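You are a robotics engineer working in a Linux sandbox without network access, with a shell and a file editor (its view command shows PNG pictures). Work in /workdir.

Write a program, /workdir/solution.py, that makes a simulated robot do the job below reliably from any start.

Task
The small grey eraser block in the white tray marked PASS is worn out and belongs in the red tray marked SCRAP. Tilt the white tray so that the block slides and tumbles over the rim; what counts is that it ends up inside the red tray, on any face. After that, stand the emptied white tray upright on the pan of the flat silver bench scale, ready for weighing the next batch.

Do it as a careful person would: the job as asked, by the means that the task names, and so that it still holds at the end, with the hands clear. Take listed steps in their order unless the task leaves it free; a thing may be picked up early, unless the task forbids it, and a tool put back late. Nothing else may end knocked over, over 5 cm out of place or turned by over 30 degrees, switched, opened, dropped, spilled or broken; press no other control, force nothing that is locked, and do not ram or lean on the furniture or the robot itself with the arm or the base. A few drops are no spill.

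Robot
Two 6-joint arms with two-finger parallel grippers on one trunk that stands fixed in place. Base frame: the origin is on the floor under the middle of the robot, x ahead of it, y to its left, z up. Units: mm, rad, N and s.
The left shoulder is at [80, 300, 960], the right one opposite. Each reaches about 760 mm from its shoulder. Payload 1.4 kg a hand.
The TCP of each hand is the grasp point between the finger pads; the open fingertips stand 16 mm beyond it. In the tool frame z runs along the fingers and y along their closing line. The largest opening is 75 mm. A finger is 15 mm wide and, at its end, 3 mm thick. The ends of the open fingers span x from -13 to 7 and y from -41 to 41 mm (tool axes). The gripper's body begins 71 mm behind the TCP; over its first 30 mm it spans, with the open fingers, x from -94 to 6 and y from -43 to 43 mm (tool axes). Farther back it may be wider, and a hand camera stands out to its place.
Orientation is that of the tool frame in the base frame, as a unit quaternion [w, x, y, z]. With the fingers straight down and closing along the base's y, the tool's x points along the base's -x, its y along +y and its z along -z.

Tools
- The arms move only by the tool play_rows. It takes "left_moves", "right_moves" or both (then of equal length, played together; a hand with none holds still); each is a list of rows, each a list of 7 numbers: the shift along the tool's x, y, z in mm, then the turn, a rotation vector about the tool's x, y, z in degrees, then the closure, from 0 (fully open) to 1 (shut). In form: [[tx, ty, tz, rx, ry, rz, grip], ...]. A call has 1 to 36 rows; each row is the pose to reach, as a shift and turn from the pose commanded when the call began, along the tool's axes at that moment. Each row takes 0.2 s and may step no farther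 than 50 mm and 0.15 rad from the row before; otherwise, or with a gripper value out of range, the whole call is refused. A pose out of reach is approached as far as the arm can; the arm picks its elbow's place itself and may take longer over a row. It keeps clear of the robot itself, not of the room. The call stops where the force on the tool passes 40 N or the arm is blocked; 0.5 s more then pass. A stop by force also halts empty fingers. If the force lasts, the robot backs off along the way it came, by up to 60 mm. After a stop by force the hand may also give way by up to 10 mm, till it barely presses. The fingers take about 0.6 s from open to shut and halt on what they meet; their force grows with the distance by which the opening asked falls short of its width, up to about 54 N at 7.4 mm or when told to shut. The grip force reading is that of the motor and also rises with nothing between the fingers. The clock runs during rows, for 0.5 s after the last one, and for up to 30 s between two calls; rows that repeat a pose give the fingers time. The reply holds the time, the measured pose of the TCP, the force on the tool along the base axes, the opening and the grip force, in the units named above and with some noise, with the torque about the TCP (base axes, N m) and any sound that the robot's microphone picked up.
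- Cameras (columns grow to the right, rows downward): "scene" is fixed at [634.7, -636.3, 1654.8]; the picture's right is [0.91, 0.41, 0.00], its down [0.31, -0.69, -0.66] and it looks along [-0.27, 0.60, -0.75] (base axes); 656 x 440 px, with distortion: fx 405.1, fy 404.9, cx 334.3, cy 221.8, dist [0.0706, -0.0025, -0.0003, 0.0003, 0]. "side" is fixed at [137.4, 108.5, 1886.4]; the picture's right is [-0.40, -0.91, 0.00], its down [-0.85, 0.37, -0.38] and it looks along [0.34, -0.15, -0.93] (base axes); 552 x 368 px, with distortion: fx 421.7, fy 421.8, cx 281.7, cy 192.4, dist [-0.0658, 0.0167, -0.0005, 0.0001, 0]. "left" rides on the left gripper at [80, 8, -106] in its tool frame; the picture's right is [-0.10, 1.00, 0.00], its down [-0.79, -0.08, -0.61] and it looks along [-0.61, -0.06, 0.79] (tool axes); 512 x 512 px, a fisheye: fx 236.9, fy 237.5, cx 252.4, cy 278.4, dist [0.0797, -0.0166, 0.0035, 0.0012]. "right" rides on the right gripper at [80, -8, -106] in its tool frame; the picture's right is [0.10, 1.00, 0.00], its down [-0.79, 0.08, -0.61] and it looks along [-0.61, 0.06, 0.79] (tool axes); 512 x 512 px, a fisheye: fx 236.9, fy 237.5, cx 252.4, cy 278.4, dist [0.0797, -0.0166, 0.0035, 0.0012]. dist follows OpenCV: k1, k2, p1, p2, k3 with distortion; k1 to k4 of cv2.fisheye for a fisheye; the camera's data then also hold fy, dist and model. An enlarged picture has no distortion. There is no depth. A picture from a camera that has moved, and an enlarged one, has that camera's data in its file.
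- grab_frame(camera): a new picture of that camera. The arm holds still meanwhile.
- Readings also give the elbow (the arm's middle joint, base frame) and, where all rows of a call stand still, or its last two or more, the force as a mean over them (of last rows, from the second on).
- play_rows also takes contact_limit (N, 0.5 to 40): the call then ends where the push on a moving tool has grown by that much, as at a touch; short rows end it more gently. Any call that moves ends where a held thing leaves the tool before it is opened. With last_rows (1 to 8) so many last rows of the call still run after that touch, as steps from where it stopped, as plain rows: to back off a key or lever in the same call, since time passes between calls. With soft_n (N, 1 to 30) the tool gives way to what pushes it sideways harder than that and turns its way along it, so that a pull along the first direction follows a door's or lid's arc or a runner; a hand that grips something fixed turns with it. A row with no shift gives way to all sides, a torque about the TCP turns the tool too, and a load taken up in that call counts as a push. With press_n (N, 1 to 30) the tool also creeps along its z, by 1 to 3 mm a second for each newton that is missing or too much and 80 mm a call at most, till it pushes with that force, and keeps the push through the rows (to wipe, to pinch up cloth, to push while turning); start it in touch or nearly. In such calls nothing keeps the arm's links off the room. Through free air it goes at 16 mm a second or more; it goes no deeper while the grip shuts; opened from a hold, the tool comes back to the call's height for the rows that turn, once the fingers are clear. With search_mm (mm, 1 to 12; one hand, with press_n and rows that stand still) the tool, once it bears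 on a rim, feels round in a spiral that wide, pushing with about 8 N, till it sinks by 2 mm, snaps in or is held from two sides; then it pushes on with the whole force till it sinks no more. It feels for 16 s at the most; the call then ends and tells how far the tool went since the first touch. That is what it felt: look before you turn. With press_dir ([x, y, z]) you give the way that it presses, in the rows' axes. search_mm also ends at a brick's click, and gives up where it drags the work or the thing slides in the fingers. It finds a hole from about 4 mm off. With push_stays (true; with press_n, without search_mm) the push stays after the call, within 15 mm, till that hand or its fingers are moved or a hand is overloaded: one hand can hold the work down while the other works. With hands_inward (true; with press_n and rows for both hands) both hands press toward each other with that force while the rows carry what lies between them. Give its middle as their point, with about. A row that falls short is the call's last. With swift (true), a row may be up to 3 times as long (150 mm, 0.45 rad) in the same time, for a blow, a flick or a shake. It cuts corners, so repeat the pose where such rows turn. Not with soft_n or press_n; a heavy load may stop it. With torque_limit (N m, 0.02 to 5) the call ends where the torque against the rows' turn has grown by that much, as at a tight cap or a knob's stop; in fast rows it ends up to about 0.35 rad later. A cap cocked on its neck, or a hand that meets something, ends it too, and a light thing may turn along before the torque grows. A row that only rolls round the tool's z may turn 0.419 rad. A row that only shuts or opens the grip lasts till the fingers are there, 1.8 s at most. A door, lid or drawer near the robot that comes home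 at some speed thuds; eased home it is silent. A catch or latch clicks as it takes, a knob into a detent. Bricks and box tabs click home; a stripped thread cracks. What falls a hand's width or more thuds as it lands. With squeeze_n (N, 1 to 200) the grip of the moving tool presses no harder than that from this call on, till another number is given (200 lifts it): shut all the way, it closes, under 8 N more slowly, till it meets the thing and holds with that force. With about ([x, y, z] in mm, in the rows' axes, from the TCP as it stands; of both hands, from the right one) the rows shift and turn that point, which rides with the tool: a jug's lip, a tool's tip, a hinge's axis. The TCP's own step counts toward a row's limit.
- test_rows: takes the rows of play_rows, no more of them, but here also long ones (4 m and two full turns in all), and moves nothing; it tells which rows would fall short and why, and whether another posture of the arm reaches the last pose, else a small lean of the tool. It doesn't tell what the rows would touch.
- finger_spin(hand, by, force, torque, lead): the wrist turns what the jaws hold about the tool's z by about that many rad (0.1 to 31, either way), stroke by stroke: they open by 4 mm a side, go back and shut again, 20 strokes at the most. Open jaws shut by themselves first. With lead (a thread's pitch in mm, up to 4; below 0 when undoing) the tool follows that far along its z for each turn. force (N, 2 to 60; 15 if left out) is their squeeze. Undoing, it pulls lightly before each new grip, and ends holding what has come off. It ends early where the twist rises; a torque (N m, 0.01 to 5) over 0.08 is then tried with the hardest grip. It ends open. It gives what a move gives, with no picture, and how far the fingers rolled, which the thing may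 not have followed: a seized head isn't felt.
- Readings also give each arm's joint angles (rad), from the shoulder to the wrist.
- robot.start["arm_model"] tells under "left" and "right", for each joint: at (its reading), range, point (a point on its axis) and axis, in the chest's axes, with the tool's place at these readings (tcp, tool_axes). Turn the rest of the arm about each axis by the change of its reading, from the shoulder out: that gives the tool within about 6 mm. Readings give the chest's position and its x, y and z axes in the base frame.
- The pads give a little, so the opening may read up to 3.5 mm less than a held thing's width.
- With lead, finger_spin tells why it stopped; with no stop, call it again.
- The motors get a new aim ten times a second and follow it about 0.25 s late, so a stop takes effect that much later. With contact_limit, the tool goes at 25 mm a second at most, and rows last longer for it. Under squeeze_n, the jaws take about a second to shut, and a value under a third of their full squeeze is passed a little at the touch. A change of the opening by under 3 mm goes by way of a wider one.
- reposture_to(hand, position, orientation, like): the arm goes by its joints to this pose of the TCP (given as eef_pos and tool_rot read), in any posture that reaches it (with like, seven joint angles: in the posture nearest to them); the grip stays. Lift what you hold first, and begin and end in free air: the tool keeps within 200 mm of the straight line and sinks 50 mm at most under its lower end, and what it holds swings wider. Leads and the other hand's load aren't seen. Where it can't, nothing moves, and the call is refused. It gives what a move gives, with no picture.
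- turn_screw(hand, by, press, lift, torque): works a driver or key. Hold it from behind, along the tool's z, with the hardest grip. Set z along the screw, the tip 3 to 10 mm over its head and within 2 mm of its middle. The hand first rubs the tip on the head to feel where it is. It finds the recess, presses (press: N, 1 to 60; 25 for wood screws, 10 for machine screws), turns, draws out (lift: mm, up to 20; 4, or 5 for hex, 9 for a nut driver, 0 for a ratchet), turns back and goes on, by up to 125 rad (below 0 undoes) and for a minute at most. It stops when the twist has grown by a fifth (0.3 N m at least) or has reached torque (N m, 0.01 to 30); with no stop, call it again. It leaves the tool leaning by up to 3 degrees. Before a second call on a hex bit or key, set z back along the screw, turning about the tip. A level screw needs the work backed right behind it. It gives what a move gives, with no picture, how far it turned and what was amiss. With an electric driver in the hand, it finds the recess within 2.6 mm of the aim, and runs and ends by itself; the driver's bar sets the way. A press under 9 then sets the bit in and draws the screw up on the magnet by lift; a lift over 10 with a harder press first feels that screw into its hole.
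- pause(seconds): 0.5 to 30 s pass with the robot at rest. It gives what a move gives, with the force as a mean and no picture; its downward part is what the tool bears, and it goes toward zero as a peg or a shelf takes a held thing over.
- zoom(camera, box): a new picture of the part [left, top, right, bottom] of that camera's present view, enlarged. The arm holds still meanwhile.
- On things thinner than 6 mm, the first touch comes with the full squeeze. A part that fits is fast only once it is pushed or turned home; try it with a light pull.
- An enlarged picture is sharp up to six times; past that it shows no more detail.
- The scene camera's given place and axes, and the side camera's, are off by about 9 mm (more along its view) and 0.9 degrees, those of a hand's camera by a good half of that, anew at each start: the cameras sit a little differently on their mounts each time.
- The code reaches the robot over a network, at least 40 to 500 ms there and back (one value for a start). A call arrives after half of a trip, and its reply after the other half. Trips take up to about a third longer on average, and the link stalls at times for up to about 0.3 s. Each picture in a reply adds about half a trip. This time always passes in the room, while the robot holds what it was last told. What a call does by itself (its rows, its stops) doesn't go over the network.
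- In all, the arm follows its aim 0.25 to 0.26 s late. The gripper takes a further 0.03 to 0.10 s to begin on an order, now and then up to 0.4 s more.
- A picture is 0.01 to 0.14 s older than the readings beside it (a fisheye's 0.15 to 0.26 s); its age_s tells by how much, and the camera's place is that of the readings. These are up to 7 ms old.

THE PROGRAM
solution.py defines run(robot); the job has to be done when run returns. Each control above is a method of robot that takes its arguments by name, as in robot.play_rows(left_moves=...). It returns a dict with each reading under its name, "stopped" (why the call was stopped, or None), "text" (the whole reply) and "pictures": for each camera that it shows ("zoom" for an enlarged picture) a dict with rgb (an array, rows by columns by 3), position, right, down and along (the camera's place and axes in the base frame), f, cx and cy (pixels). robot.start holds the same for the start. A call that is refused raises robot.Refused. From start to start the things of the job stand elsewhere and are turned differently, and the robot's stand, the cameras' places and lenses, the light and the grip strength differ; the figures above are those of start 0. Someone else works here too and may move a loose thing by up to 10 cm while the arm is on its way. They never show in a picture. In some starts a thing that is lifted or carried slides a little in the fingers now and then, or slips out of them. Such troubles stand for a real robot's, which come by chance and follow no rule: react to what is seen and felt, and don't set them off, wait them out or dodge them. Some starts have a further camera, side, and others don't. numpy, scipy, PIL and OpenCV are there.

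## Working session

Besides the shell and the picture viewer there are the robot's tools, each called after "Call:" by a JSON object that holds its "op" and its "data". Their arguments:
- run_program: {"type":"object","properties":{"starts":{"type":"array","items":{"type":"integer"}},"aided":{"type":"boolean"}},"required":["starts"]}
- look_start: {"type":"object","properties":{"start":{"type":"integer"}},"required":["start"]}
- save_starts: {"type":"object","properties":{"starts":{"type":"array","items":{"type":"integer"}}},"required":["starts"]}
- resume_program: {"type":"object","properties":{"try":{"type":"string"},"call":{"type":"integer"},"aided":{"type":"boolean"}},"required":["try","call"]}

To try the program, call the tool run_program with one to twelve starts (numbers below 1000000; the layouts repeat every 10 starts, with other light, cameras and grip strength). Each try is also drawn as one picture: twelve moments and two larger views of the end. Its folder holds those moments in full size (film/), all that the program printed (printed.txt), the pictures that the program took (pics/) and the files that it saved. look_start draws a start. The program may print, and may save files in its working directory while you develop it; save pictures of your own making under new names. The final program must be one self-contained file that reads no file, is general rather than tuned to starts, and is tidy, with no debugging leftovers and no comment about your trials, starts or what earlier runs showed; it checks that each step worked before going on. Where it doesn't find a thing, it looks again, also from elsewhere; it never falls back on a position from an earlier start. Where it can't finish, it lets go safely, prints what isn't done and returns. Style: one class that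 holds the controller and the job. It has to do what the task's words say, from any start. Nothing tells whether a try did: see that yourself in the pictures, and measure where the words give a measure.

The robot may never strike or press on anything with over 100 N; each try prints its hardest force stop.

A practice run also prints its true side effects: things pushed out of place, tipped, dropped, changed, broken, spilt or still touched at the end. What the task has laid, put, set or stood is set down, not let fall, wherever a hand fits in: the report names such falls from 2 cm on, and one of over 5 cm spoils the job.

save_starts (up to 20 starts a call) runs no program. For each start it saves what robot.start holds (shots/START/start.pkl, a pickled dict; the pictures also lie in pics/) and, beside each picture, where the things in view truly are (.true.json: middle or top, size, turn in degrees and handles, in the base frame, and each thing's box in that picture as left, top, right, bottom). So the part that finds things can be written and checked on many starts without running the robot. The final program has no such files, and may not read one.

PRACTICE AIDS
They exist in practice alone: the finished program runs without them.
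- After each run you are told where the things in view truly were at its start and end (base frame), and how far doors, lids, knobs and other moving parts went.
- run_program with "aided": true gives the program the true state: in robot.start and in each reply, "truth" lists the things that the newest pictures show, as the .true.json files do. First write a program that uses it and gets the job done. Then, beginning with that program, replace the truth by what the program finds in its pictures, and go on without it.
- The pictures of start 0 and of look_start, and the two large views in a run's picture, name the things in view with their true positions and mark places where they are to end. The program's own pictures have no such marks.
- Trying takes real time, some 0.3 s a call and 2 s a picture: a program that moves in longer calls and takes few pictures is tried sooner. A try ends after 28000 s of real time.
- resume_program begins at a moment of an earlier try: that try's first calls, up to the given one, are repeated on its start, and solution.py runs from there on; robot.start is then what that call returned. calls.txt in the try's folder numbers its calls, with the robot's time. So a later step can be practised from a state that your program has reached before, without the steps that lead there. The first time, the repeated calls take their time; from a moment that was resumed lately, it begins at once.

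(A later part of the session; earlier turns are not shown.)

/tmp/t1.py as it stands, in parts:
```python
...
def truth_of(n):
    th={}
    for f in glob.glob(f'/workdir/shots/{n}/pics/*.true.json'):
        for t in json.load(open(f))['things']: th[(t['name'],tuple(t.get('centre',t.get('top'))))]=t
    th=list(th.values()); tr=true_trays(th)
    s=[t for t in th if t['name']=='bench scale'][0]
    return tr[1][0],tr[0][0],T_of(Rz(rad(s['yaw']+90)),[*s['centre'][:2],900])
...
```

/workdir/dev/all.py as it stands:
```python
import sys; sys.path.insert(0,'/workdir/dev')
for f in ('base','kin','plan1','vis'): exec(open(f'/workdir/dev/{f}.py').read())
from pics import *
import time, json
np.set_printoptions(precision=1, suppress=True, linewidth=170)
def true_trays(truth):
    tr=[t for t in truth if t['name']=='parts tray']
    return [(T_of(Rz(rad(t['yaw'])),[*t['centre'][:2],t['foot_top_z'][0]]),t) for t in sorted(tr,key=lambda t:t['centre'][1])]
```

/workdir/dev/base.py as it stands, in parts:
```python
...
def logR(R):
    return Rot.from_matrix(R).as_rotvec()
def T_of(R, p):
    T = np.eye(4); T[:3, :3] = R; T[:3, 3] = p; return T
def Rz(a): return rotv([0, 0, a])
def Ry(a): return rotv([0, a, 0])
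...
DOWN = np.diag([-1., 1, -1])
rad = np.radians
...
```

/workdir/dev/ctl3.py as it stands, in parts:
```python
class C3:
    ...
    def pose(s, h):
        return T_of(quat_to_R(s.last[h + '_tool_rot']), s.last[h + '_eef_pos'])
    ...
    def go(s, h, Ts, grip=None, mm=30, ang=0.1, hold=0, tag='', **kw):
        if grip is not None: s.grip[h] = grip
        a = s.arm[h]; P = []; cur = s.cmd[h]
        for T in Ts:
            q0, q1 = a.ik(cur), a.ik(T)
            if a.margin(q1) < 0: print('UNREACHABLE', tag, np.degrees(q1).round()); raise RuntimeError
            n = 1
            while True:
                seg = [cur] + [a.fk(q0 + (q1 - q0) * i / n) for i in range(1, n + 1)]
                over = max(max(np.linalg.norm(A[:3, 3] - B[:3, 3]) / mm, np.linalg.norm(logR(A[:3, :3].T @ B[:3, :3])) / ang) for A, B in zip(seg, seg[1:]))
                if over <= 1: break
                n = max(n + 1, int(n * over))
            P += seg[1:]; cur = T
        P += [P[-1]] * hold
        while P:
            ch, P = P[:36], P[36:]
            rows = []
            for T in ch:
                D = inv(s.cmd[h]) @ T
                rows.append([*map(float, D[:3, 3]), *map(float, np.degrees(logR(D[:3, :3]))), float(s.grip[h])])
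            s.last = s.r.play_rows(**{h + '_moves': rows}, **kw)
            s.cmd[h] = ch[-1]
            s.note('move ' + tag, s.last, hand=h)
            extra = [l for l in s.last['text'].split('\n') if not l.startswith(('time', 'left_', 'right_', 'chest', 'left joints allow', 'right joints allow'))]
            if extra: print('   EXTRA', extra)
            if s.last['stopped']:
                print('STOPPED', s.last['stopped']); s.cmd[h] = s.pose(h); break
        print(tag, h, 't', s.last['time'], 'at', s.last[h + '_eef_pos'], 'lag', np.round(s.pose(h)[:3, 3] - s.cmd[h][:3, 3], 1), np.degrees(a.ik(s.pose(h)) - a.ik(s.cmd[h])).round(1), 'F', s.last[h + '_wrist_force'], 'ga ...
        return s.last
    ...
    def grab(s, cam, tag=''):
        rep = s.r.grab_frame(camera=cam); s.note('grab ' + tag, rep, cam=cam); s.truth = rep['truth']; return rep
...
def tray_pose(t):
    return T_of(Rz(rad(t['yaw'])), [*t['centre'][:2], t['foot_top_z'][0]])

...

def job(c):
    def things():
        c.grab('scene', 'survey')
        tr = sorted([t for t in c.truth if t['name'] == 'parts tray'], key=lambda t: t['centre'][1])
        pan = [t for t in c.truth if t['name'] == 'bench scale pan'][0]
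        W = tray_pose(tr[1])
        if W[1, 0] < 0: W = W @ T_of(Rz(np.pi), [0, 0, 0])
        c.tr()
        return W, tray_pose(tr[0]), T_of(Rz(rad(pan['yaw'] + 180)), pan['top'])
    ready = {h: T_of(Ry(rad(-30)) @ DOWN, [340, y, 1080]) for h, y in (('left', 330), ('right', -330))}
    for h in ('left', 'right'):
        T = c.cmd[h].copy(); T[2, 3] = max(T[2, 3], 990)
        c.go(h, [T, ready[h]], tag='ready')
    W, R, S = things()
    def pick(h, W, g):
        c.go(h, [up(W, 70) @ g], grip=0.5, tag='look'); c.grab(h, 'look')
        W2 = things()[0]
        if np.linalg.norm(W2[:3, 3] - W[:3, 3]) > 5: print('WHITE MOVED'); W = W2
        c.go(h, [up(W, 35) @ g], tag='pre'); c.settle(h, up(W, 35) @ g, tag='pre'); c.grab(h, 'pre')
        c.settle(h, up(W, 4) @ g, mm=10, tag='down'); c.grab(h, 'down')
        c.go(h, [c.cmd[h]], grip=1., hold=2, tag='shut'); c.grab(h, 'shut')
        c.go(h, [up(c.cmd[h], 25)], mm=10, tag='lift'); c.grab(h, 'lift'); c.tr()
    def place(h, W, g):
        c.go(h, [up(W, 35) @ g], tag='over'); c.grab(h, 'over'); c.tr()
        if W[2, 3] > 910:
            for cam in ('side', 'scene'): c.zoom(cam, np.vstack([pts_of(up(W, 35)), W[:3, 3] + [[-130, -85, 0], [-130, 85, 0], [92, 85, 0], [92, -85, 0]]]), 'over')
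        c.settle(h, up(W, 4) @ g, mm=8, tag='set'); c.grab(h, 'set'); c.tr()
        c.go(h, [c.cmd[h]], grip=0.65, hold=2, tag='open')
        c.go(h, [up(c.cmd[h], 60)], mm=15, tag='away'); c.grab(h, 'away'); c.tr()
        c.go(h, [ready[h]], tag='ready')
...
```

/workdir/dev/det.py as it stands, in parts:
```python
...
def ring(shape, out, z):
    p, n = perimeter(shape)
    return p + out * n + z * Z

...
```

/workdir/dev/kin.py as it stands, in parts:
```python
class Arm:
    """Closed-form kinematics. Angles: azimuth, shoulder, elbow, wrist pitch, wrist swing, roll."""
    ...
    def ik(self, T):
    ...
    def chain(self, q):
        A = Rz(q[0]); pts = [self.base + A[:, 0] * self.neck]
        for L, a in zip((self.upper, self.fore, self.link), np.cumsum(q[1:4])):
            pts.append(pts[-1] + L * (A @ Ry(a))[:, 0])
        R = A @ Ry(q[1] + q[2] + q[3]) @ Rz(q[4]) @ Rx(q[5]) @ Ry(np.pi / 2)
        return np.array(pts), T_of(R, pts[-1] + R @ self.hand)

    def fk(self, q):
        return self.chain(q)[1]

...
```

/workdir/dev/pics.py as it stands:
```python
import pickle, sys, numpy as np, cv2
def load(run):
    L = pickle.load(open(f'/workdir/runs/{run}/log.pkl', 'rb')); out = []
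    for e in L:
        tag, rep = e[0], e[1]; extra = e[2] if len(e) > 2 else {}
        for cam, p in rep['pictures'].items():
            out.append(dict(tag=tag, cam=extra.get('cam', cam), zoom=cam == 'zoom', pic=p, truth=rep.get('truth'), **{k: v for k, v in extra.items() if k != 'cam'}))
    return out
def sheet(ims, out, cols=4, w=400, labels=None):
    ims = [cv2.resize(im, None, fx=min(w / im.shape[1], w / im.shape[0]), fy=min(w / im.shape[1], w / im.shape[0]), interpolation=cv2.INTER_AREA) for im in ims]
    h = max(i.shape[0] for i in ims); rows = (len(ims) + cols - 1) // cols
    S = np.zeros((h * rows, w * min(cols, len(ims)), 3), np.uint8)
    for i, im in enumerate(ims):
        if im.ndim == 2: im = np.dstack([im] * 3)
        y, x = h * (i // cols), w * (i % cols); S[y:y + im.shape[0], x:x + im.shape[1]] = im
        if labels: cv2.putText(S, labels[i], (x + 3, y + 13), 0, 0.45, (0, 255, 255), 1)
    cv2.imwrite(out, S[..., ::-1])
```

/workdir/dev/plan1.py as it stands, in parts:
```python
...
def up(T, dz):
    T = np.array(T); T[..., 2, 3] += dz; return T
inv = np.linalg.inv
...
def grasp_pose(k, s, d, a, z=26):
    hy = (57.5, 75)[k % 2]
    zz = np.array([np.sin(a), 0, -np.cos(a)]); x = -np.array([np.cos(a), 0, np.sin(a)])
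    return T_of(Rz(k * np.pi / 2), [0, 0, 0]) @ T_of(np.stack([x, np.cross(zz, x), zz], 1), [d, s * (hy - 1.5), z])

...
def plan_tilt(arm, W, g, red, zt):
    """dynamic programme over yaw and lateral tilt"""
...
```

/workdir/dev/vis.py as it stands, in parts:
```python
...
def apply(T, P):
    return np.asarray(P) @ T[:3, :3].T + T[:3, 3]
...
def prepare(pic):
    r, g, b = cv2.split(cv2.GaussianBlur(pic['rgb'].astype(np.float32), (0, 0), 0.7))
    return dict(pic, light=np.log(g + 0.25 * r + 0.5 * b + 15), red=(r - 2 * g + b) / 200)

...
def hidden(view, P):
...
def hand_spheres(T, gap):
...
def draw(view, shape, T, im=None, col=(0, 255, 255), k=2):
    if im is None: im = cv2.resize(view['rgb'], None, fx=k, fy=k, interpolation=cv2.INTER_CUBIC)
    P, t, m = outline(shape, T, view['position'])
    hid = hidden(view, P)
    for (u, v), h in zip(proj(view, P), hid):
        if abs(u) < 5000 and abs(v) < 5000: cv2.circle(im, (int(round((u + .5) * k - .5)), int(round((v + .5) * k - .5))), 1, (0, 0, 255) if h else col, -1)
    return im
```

View /tmp/a.png

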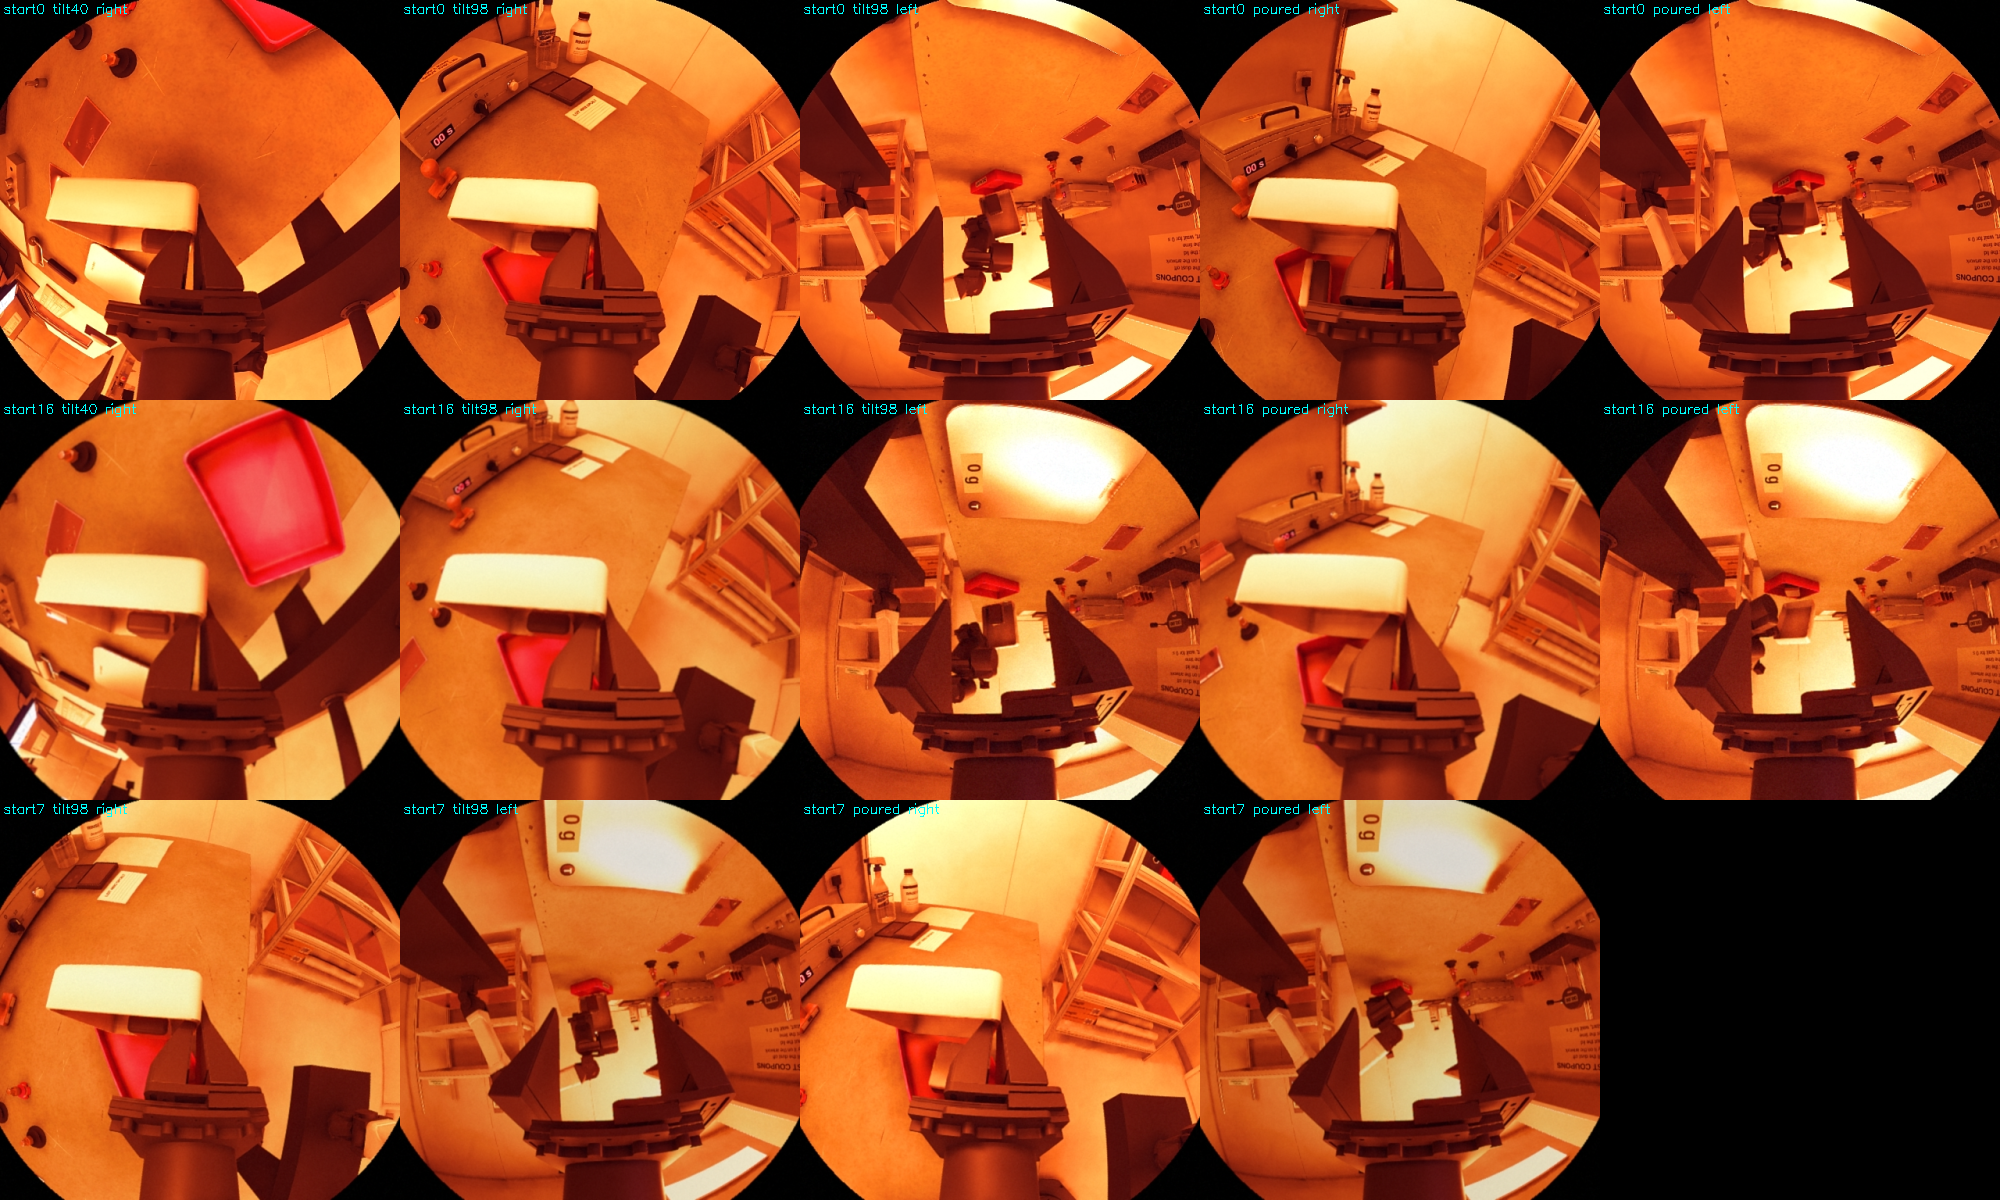

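```bash
cd /workdir && df -h . | tail -1 && cat > /tmp/t4.py <<'EOF'
exec(open('/tmp/t1.py').read().split("if __name__")[0])
def spheres(arm,q):
    pts,T=arm.chain(q)
    line=np.vstack([np.linspace(a,b,7) for a,b in zip(pts,pts[1:])])
    return np.vstack([np.c_[line,np.full(len(line),50)],hand_spheres(T,75)]),T
st=pickle.load(open('/workdir/shots/0/start.pkl','rb')); arms={h:Arm(st['arm_model'][h],np.array(st['chest position'])) for h in ('left','right')}
a=arms['right']; print(a.base,a.neck,a.upper,a.fore,a.link,a.hand,np.degrees(a.low),np.degrees(a.high))
print(np.degrees(a.ik(T_of(Ry(rad(-30)) @ DOWN, [340, -330, 1080]))), np.degrees(a.ik(T_of(DOWN,[308,-300,886]))))
opts=[(az,sh,el,p) for az in (0,20,40,60,80) for sh,el,p in ((-110,130,40),(-125,140,40))]
for o in opts[:2]: print(o,*a.chain(rad([*o,0,0])))
print(opts)
tot=[]
for n in sorted(map(int,os.listdir('/workdir/shots'))):
    st=pickle.load(open(f'/workdir/shots/{n}/start.pkl','rb')); W,R,S=truth_of(n)
    v=dict(st['pictures']['scene']); row=[]
    for az,sh,el,p in opts:
        v['blockers']=np.vstack([spheres(arms[h],rad([az*s,sh,el,p,0,0]))[0] for h,s in (('left',1),('right',-1))])
        row.append(max(hidden(v,apply(T,ring(s,0,s.height))).mean() for s,T in ((WHITE,W),(RED,R),(SCALE,S))))
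    tot.append(row)
    if max(row)>0: print(n,np.round(v['position']),(100*np.array(row)).round())
EOF
python3 /tmp/t4.py
```

```text
/dev/vda        252G  1.8G   80G   3% /
[  59.9 -300.1  960.2] 20.000249998437525 263.95764811802684 252.19970261679532 73.97282443615964 [ 44.    0.  166.3] [-148.  -178.    11.5  -74.2  -88.  -118. ] [173.   28.  161.2 101.8  88.  118. ]
[  -7.3 -102.    80.6   81.5    3.6   -6.3] [  0.  -81.6 103.8  67.9   0.    0. ]
(0, -110, 130, 40) [[  79.9 -300.1  960.2]
 [ -10.4 -300.1 1208.2]
 [ 226.6 -300.1 1122. ]
 [ 263.6 -300.1 1057.9]] [[  -0.9    0.     0.5  308.7]
 [   0.     1.     0.  -300.1]
 [  -0.5    0.    -0.9  891.9]
 [   0.     0.     0.     1. ]]
(0, -125, 140, 40) [[  79.9 -300.1  960.2]
 [ -71.5 -300.1 1176.4]
 [ 172.1 -300.1 1111.1]
 [ 214.5 -300.1 1050.6]] [[  -0.8    0.     0.6  273.9]
 [   0.     1.     0.  -300.1]
 [  -0.6    0.    -0.8  889.1]
 [   0.     0.     0.     1. ]]
[(0, -110, 130, 40), (0, -125, 140, 40), (20, -110, 130, 40), (20, -125, 140, 40), (40, -110, 130, 40), (40, -125, 140, 40), (60, -110, 130, 40), (60, -125, 140, 40), (80, -110, 130, 40), (80, -125, 140, 40)]
9 [ 750. -347. 1793.] [25.  7.  0.  0.  0.  0.  0.  0.  0.  0.]
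19 [ 840.  183. 1733.] [18.  5.  0.  0.  0.  0.  0.  0.  0.  0.]
23 [ 171.  438. 1722.] [1. 0. 0. 0. 0. 0. 0. 0. 0. 0.]
29 [ 626. -509. 1776.] [26.  9.  4.  0.  0.  0.  0.  0.  0.  0.]
36 [ 443. -806. 1530.] [1. 0. 0. 0. 0. 0. 0. 0. 0. 0.]
39 [ 836.  140. 1752.] [18.  6.  0.  0.  0.  0.  0.  0.  0.  0.]
```

```bash
cd /workdir && sed -i 's/((-110,130,40),(-125,140,40))/((-115,85,70),(-135,105,70))/' /tmp/t4.py && python3 /tmp/t4.py; python3 - <<'EOF'
import pickle,os,numpy as np
for n in sorted(map(int,os.listdir('/workdir/shots'))):
    st=pickle.load(open(f'/workdir/shots/{n}/start.pkl','rb'))
    print(n,np.round(st['pictures']['scene']['position']),np.round(st['left_eef_pos']),np.round(st['right_eef_pos']),end=' | ' if n%2 else '\n')
EOF
```

```text
[  59.9 -300.1  960.2] 20.000249998437525 263.95764811802684 252.19970261679532 73.97282443615964 [ 44.    0.  166.3] [-148.  -178.    11.5  -74.2  -88.  -118. ] [173.   28.  161.2 101.8  88.  118. ]
[  -7.3 -102.    80.6   81.5    3.6   -6.3] [  0.  -81.6 103.8  67.9   0.    0. ]
(0, -115, 85, 70) [[  79.9 -300.1  960.2]
 [ -31.7 -300.1 1199.4]
 [ 186.8 -300.1 1325.5]
 [ 243.4 -300.1 1278. ]] [[  -0.6    0.     0.8  342.6]
 [   0.     1.     0.  -300.1]
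 [  -0.8    0.    -0.6 1137.4]
 [   0.     0.     0.     1. ]]
(0, -135, 105, 70) [[  79.9 -300.1  960.2]
 [-106.7 -300.1 1146.8]
 [ 111.7 -300.1 1272.9]
 [ 168.3 -300.1 1225.4]] [[  -0.6    0.     0.8  267.5]
 [   0.     1.     0.  -300.1]
 [  -0.8    0.    -0.6 1084.8]
 [   0.     0.     0.     1. ]]
[(0, -115, 85, 70), (0, -135, 105, 70), (20, -115, 85, 70), (20, -135, 105, 70), (40, -115, 85, 70), (40, -135, 105, 70), (60, -115, 85, 70), (60, -135, 105, 70), (80, -115, 85, 70), (80, -135, 105, 70)]
23 [ 171.  438. 1722.] [47.  0. 20.  0.  0.  0.  0.  0.  0.  0.]
25 [  81. -528. 1814.] [23.  0. 17.  0.  8.  0.  0.  0.  0.  0.]
33 [ 153.  691. 1979.] [23.  0. 19.  0.  0.  0.  0.  0.  0.  0.]
35 [-191. -640. 2047.] [61.  0. 25.  0. 45.  0.  9.  0.  0.  0.]
0 [ 635. -636. 1655.] [306. 298. 886.] [ 308. -300.  886.]
2 [ 655. -514. 1772.] [306. 301. 885.] [ 306. -302.  884.]
3 [ 920.   22. 1719.] [306. 300. 888.] [ 311. -297.  887.] | 4 [1133. -784. 1684.] [398. 298. 885.] [ 307. -301.  885.]
5 [ 470. -761. 1712.] [307. 300. 885.] [ 306. -300.  884.] | 6 [ 922.  197. 1689.] [ 314.  300. 1034.] [ 238. -461. 1034.]
7 [ 956. -125. 1774.] [303. 298. 889.] [ 308. -301.  885.] | 8 [ 849. -651. 1485.] [302. 299. 885.] [ 307. -298.  885.]
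9 [ 750. -347. 1793.] [ 306.  300. 1033.] [ 236. -463. 1035.] | 10 [ 922. -463. 1644.] [306. 300. 886.] [ 308. -303.  885.]
12 [ 775. -513. 1727.] [305. 301. 885.] [ 307. -300.  885.]
13 [ 916. -262. 1674.] [306. 302. 888.] [ 311. -297.  887.] | 14 [ 540. -637. 1611.] [398. 300. 886.] [ 307. -300.  885.]
15 [ 599. -832. 1601.] [306. 302. 885.] [ 306. -300.  884.] | 16 [ 820.  530. 1493.] [ 314.  300. 1033.] [ 237. -463. 1035.]
17 [ 420. -788. 1613.] [302. 299. 889.] [ 308. -303.  885.] | 18 [ 755. -668. 1538.] [305. 300. 885.] [ 307. -303.  885.]
19 [ 840.  183. 1733.] [ 306.  300. 1033.] [ 237. -462. 1034.] | 20 [ 418. -621. 1703.] [306. 298. 886.] [ 309. -298.  886.]
22 [ 667.  668. 1522.] [305. 297. 885.] [ 307. -300.  885.]
23 [ 171.  438. 1722.] [306. 300. 887.] [ 309. -298.  886.] | 24 [ 432. -657. 1589.] [398. 299. 885.] [ 307. -301.  884.]
25 [  81. -528. 1814.] [306. 300. 885.] [ 306. -302.  884.] | 26 [ 656. -747. 1544.] [ 314.  298. 1034.] [ 237. -463. 1034.]
27 [ 469. -861. 1499.] [303. 300. 889.] [ 308. -303.  885.] | 28 [1013.  128. 1679.] [302. 298. 885.] [ 307. -298.  885.]
29 [ 626. -509. 1776.] [ 306.  302. 1033.] [ 236. -463. 1035.] | 30 [ 854. -614. 1552.] [306. 300. 886.] [ 309. -298.  886.]
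32 [ 558. -712. 1612.] [306. 300. 885.] [ 306. -300.  884.]
33 [ 153.  691. 1979.] [305. 300. 888.] [ 310. -302.  887.] | 34 [ 558. -679. 1556.] [398. 299. 885.] [ 307. -301.  884.]
35 [-191. -640. 2047.] [307. 300. 885.] [ 306. -300.  884.] | 36 [ 443. -806. 1530.] [ 314.  302. 1033.] [ 237. -463. 1034.]
37 [ 983. -291. 1725.] [305. 303. 889.] [ 308. -300.  885.] | 38 [ 906. -554. 1553.] [302. 299. 885.] [ 306. -298.  884.]
39 [ 836.  140. 1752.] [ 306.  301. 1033.] [ 236. -463. 1035.] | 
```

```bash
cd /workdir && python3 - <<'EOF'
src=open('dev/ctl3.py').read().split('def job(c):')[0].replace("print(tag, h, 't'","(lambda *a:0)(tag, h, 't'")
job='''
def job(c):
    park={h:c.arm[h].fk(rad([s*15,-132,102,70,0,0])) for h,s in (('left',1),('right',-1))}
    for h in ('left', 'right'):
        T = c.cmd[h].copy(); T[2, 3] = max(T[2, 3], 990)
        c.go(h, [T, park[h]], tag='park')
    c.grab('scene','survey')
    tr = sorted([t for t in c.truth if t['name'] == 'parts tray'], key=lambda t: t['centre'][1])
    W = tray_pose(tr[1]); R = tray_pose(tr[0])
    if W[1, 0] < 0: W = W @ T_of(Rz(np.pi), [0, 0, 0])
    g = grasp_pose(0, 1, -42, rad(40)); arm = c.arm['right']
    cost, keys = plan_tilt(arm, W, g, R[:2, 3], 900)
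    K = [k[1] @ g for k in keys]
    seq = [up(W, 75) @ g, up(W, 50) @ g] + [K[i] for i in (3, 5, 6, 7, 8, 9, 11, 8, 7, 6, 4)] + [up(W, 75) @ g]
    for i, T in enumerate(seq):
        c.go('right', [T], grip=0., tag='k%d' % i); c.grab('right', 'k%d' % i)
    c.go('right', [park['right']])
    T = park['right']; q = Rot.from_matrix(T[:3,:3]).as_quat()
    t0 = c.last['time']
    c.last = c.r.reposture_to(hand='right', position=[float(x) for x in T[:3,3]], orientation=[float(q[i]) for i in (3,0,1,2)])
    print('repost', c.last['time'] - t0, c.pose('right')[:3,3] - T[:3,3], c.last['stopped'], c.last['right_joint angles'])
'''
open('solution.py','w').write(open('dev/base.py').read()+open('dev/kin.py').read()+open('dev/plan1.py').read()+src+job)
EOF
```

```text
(no output)
```

Call:
{"op": "run_program", "data": {"starts": [0,13,25], "aided": true}}

```text
start 0: the program ran to its end; ended at 39 s after 33 calls; force stops 0; side effects: none; picture: runs/008_start0/film.png
truly, at the start (base frame, mm): deck eraser block middle [500.0, 50.0, 921.0], turned -90.0 degrees; parts tray middle [542.0, -292.0, 917.0], turned -110.0 degrees; parts tray middle [500.0, 50.0, 917.0], turned -90.0 degrees; bench scale pan top [508.0, 280.0, 918.0], turned -90.0 degrees; bench scale tare button middle [404.0, 225.0, 919.0], slid to -0.0 (shut 0.0, open 2.0); bench scale middle [490.0, 280.0, 909.0], turned -90.0 degrees; suction cup middle [660.0, -110.0, 920.0], turned 10.0 degrees; torn suction cup middle [700.0, -180.0, 920.0], turned 10.0 degrees; dust roller middle [710.0, 449.0, 912.0], turned -90.0 degrees; test coupon middle [710.0, 150.0, 901.0], turned -82.0 degrees
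truly, at the end (base frame, mm): deck eraser block middle [500.0, 50.0, 921.0], turned -90.0 degrees; parts tray middle [542.0, -292.0, 917.0], turned -110.0 degrees; parts tray middle [500.0, 50.0, 917.0], turned -90.0 degrees; bench scale pan top [508.0, 280.0, 918.0], turned -90.0 degrees; bench scale tare button middle [404.0, 225.0, 919.0], slid to -0.0 (shut 0.0, open 2.0); bench scale middle [490.0, 280.0, 909.0], turned -90.0 degrees
truly, parts that move: bench scale tare button slides from 0 (shut) to 2 (open) mm: -0 at the start, -0 to -0 on the way, -0 at the end; gauge lever turns from 0 (shut) to 70 (open) degrees: -0 at the start, -0 to -0 on the way, -0 at the end; exposure timer turns from 0 (shut) to 180 (open) degrees: 0 at the start, 0 to 0 on the way, 0 at the end; exposure box start button slides from 0 (shut) to 4 (open) mm: -0 at the start, -0 to -0 on the way, -0 at the end
repost 0.7999999999999972 [0.3147775  0.97438454 0.30482766] None [-0.264, -0.73, 0.0, 2.016, 0.986, 1.56, -0.003]

start 13: the program ran to its end; ended at 37 s after 33 calls; force stops 0; side effects: none; picture: runs/008_start13/film.png
truly, at the start (base frame, mm): deck eraser block middle [500.0, 0.0, 921.0], turned -90.0 degrees; parts tray middle [486.0, -238.0, 917.0], turned 121.0 degrees; parts tray middle [500.0, 0.0, 917.0], turned -90.0 degrees; bench scale pan top [508.0, 230.0, 918.0], turned -90.0 degrees; bench scale tare button middle [404.0, 175.0, 919.0], slid to -0.0 (shut 0.0, open 2.0); bench scale middle [490.0, 230.0, 909.0], turned -90.0 degrees; suction cup middle [660.0, -160.0, 920.0], turned 10.0 degrees; torn suction cup middle [700.0, -230.0, 920.0], turned 10.0 degrees; dust roller middle [710.0, 399.0, 912.0], turned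 -90.0 degrees; main switch middle [347.0, 699.0, 800.0], turned to 90.0 degrees (shut 0.0, open 90.0); test coupon middle [680.0, -40.0, 901.0], turned -104.0 degrees
truly, at the end (base frame, mm): deck eraser block middle [500.0, 0.0, 921.0], turned -90.0 degrees; parts tray middle [486.0, -238.0, 917.0], turned 121.0 degrees; parts tray middle [500.0, 0.0, 917.0], turned -90.0 degrees; bench scale pan top [508.0, 230.0, 918.0], turned -90.0 degrees; bench scale tare button middle [404.0, 175.0, 919.0], slid to -0.0 (shut 0.0, open 2.0); bench scale middle [490.0, 230.0, 909.0], turned -90.0 degrees
truly, parts that move: bench scale tare button slides from 0 (shut) to 2 (open) mm: -0 at the start, -0 to -0 on the way, -0 at the end; main switch turns from 0 (shut) to 90 (open) degrees: 90 at the start, 90 to 90 on the way, 90 at the end
repost 0.8000000000000043 [-0.2617175   0.34170371 -0.41853221] None [-0.26, -0.726, 0.0, 2.014, 0.991, 1.569, -0.002]

start 25: the program ran to its end; ended at 41 s after 33 calls; force stops 0; side effects: none; picture: runs/008_start25/film.png
truly, at the start (base frame, mm): deck eraser block middle [500.0, -100.0, 921.0], turned -90.0 degrees; parts tray middle [484.0, -443.0, 917.0], turned 68.0 degrees; parts tray middle [500.0, -100.0, 917.0], turned -90.0 degrees; bench scale pan top [508.0, 130.0, 918.0], turned -90.0 degrees; bench scale tare button middle [404.0, 75.0, 919.0], slid to -0.0 (shut 0.0, open 2.0); bench scale middle [490.0, 130.0, 909.0], turned -90.0 degrees; main switch middle [347.0, 599.0, 800.0], turned to 90.0 degrees (shut 0.0, open 90.0); suction cup middle [660.0, -260.0, 920.0], turned 10.0 degrees; dust roller middle [710.0, 299.0, 912.0], turned -90.0 degrees; torn suction cup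 middle [700.0, -330.0, 920.0], turned 10.0 degrees; test coupon middle [680.0, -140.0, 901.0], turned -104.0 degrees; suction cup middle [750.0, -270.0, 920.0], turned 10.0 degrees
truly, at the end (base frame, mm): deck eraser block middle [500.0, -100.0, 921.0], turned -90.0 degrees; parts tray middle [484.0, -443.0, 917.0], turned 68.0 degrees; parts tray middle [500.0, -100.0, 917.0], turned -90.0 degrees; bench scale pan top [508.0, 130.0, 918.0], turned -90.0 degrees; bench scale tare button middle [404.0, 75.0, 919.0], slid to -0.0 (shut 0.0, open 2.0); bench scale middle [490.0, 130.0, 909.0], turned -90.0 degrees; main switch middle [347.0, 599.0, 800.0], turned to 90.0 degrees (shut 0.0, open 90.0); suction cup middle [660.0, -260.0, 920.0], turned 10.0 degrees
truly, parts that move: bench scale tare button slides from 0 (shut) to 2 (open) mm: -0 at the start, -0 to -0 on the way, -0 at the end; main switch turns from 0 (shut) to 90 (open) degrees: 90 at the start, 90 to 90 on the way, 90 at the end
repost 0.8000000000000043 [-0.3242204   1.60353819  1.30711677] None [-0.257, -0.728, 0.0, 2.009, 0.993, 1.566, -0.007]
```

```bash
cd /workdir && cat > /tmp/t5.py <<'EOF'
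exec(open('/workdir/dev/all.py').read())
from scipy.optimize import least_squares
data={}
for run in ('008_start0','008_start13','008_start25'):
    L=load(run); st=pickle.load(open(f'/workdir/runs/{run}/log.pkl','rb'))[0][1]
    arm=Arm(st['arm_model']['right'],np.array(st['chest position']))
    tr=true_trays([e for e in L if e['tag']=='grab survey'][0]['truth']); R,W=tr[0][0],tr[1][0]
    ims=[];lab=[];data[run]=[]
    for e in L:
        if not e['tag'].startswith('grab k'): continue
        v=prepare(e['pic']); T=e['read']['right']; v['blockers']=hand_spheres(T,75)
        frame=T_of(np.eye(3),apply(T,[-44,0,-166])); im=None; line=e['tag'][5:]+' q '+str(np.degrees(arm.ik(T)).round())
        for nm,sh,X in (('W',WHITE,W),('R',RED,R)):
            F,sup,n=fit([v],sh,X,frame,(8,8,8,3.5,3.5,3.5),reach=40,tries=200)
            if n>60:
                E=X@inv(F); Tt=E@T; line+=f' | {nm} {sup:.2f} {n} {Tt[:3,3]-T[:3,3]} {np.degrees(logR(E[:3,:3]))}'
                data[run].append((nm,e['tag'][5:],arm.ik(T),arm.ik(e['cmd']['right']),X,F,sup,n))
            im=draw(v,sh,F,im,k=1)
        ims.append(im); lab.append(e['tag']); print(line)
    sheet(ims,f'/tmp/{run}.png',cols=5,w=400,labels=lab)
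pickle.dump(data,open('/tmp/data.pkl','wb'))
EOF
python3 /tmp/t5.py
```

```text
k0 q [ 31. -56.  44.  76.  33. -51.] | W 0.67 209 [  5.6 -17.7 -14.5] [-6.1 -0.5  2.3]
k1 q [ 31. -55.  51.  71.  33. -51.] | W 0.64 195 [  3.2 -17.4 -13.4] [-5.6  0.6  2.7]
k2 q [ 37. -52.  33.  93.   4. -61.] | W 0.68 175 [  4.5 -17.   -2.9] [-6.4  0.8  3.5]
k3 q [ 41. -52.  30.  93. -15. -88.] | W 0.73 167 [  5.1 -13.5  -2.7] [-5.9  0.2  2.9] | R 0.56 64 [  7.1 -14.3   6.5] [-5.1 -0.5  1.7]
k4 q [  41.  -56.   35.   91.  -26. -101.] | W 0.71 108 [  4.1 -12.7  -2.6] [-4.9  0.3  2.4] | R 0.65 92 [ 1.2 -7.5  8.9] [-6.4  0.1  3.2]
k5 q [  31.  -63.   51.   90.  -43. -102.] | W 0.50 122 [ 4.3 -2.3  1.7] [-5.4  2.2  3.2] | R 0.81 114 [ 4.5 -1.   7.2] [-5.9  2.4  3.2]
k6 q [  15.  -66.   65.   78.  -56. -107.]
k7 q [  18.  -67.   73.   71.  -65. -105.]
k8 q [ 23. -64.  80.  66. -81. -97.]
k9 q [  15.  -67.   66.   77.  -57. -107.]
k10 q [  31.  -64.   51.   90.  -44. -102.] | W 0.47 122 [ 3.6 -5.5  4.9] [-5.7  1.9  2.7] | R 0.79 107 [ 4.2 -4.1  8.7] [-6.4  2.2  2.6]
k11 q [  42.  -57.   36.   90.  -27. -101.] | W 0.70 100 [  5.2 -14.   -0.3] [-5.3  0.5  2.4] | R 0.60 100 [ 2.7 -8.6  8.6] [-6.9 -0.2  2.6]
k12 q [ 38. -49.  27.  96.  -4. -77.] | W 0.72 179 [  3.6 -14.2  -1.1] [-6.8  0.6  4. ]
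k13 q [ 32. -53.  43.  78.  33. -52.] | W 0.70 206 [  2.4 -15.7 -14.3] [-6.2 -0.2  3.2]
k0 q [ 26. -61.  53.  78.  35. -57.] | W 0.64 210 [ -1.  -11.  -10.2] [-3.9  7.5 -3.8]
k1 q [ 26. -61.  59.  73.  35. -58.] | W 0.53 191 [ -2.6 -11.1 -11.6] [-4.2  6.7 -3.8]
k2 q [ 33. -57.  41.  94.   5. -58.] | W 0.59 173 [ -1.5 -12.6 -10.8] [-3.1  3.9 -4.9]
k3 q [ 35. -57.  35.  93. -12. -98.] | W 0.59 177 [ -3.2 -15.9 -14.2] [-1.1  2.9 -5.1] | R 0.85 72 [ -4.7 -15.5 -10.5] [-1.8  2.9 -4.4]
k4 q [  38.  -59.   39.   92.  -26. -104.] | W 0.64 112 [ -2.9 -18.4 -15.9] [ 0.5  1.4 -5.1] | R 0.87 102 [ -2.4 -15.5 -11.3] [-1.3  2.  -4.3]
k5 q [  34.  -66.   54.   92.  -43. -104.] | W 0.42 86 [-3.6 -9.1 -3. ] [-2.2 -0.1 -4.6] | R 0.88 96 [  1.7 -10.7  -7.5] [-0.9  0.4 -3.2]
k6 q [ 26. -69.  67.  93. -57. -95.] | W 0.59 85 [ 2.3 -4.1 -2.6] [-2.  -0.7 -3.4]
k7 q [ 28. -72.  78.  85. -65. -89.] | W 0.67 61 [ -4.2 -12.2  -1.2] [-1.2 -0.9 -3.7]
k8 q [ 33. -68.  86.  84. -81. -82.]
k9 q [ 25. -71.  68.  91. -59. -97.] | W 0.53 91 [ 5.9 -6.5  3. ] [-0.8 -2.6 -2. ]
k10 q [  34.  -67.   55.   92.  -45. -103.] | W 0.36 86 [ -1.4 -10.    0.6] [-2.8 -0.6 -4. ] | R 0.86 102 [  1.4 -12.8  -7.4] [-1.2  0.3 -3.5]
k11 q [  38.  -60.   39.   92.  -27. -105.] | W 0.64 113 [ -2.  -19.1 -15.5] [ 0.5  1.2 -4.9] | R 0.83 102 [ -1.4 -15.6 -10.6] [-1.4  1.7 -4.1]
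k12 q [ 34. -60.  44.  90.  -4. -77.] | W 0.63 175 [ -2.7 -11.5 -10.5] [-2.8  3.6 -4.7] | R 0.88 66 [ -6.8 -14.1  -6.6] [-1.6  1.7 -4.4]
k13 q [ 26. -60.  51.  79.  35. -58.] | W 0.67 210 [-2.4 -9.  -9.9] [-4.1  7.3 -3.5]
k0 q [ 12. -66.  60.  86.  38. -73.] | W 0.69 220 [-1.5  2.9  0.4] [ 0.  -0.6 -0.9]
k1 q [ 12. -66.  65.  81.  38. -73.] | W 0.67 211 [-1.9  2.   0.5] [ 0.3 -0.3 -0.7]
k2 q [ 17. -66.  55.  92.   9. -80.] | W 0.69 188 [-2.   2.8 -0.8] [ 0.5 -0.5 -0.6]
k3 q [  25.  -66.   49.   93.  -12. -100.] | W 0.68 190 [-3.7 -0.2 -5.2] [ 1.7 -0.3 -0.5]
k4 q [  27.  -70.   53.   90.  -26. -108.] | W 0.65 127 [-2.3 -4.  -5.7] [ 3.1 -0.2 -0.4] | R 0.74 95 [-0.3  1.9 -7.2] [ 0.6  0.3 -0.2]
k5 q [  15.  -74.   66.   90.  -44. -102.] | W 0.48 86 [ 2.7  4.4 -3.4] [ 1.3 -0.4  0.7] | R 0.87 118 [ 0.3  1.1 -4.4] [ 1.5 -0.3  0.3]
k6 q [ -2. -70.  68.  88. -57. -95.]
k7 q [  1. -69.  73.  87. -65. -88.]
k8 q [  5. -65.  80.  85. -81. -83.]
k9 q [ -2. -69.  69.  87. -58. -95.]
k10 q [  15.  -74.   66.   90.  -45. -102.] | W 0.48 106 [-0.1  0.5  0. ] [ 0.4 -0.5  0.1] | R 0.85 118 [-0.6 -2.1 -5.3] [ 1.  -0.4 -0.1]
k11 q [  28.  -71.   54.   90.  -27. -108.] | W 0.61 125 [-1.3 -4.4 -5.1] [ 2.8  0.2 -0.2] | R 0.72 90 [-0.1  1.5 -6. ] [ 0.5  0.3 -0.3]
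k12 q [ 21. -68.  54.  91.  -0. -90.] | W 0.68 190 [-2.2  3.9 -1.1] [ 0.9 -0.4 -0.1]
k13 q [ 12. -66.  59.  86.  39. -74.] | W 0.72 220 [-2.5  5.1  0.1] [-0.3 -0.8 -0.5]
```

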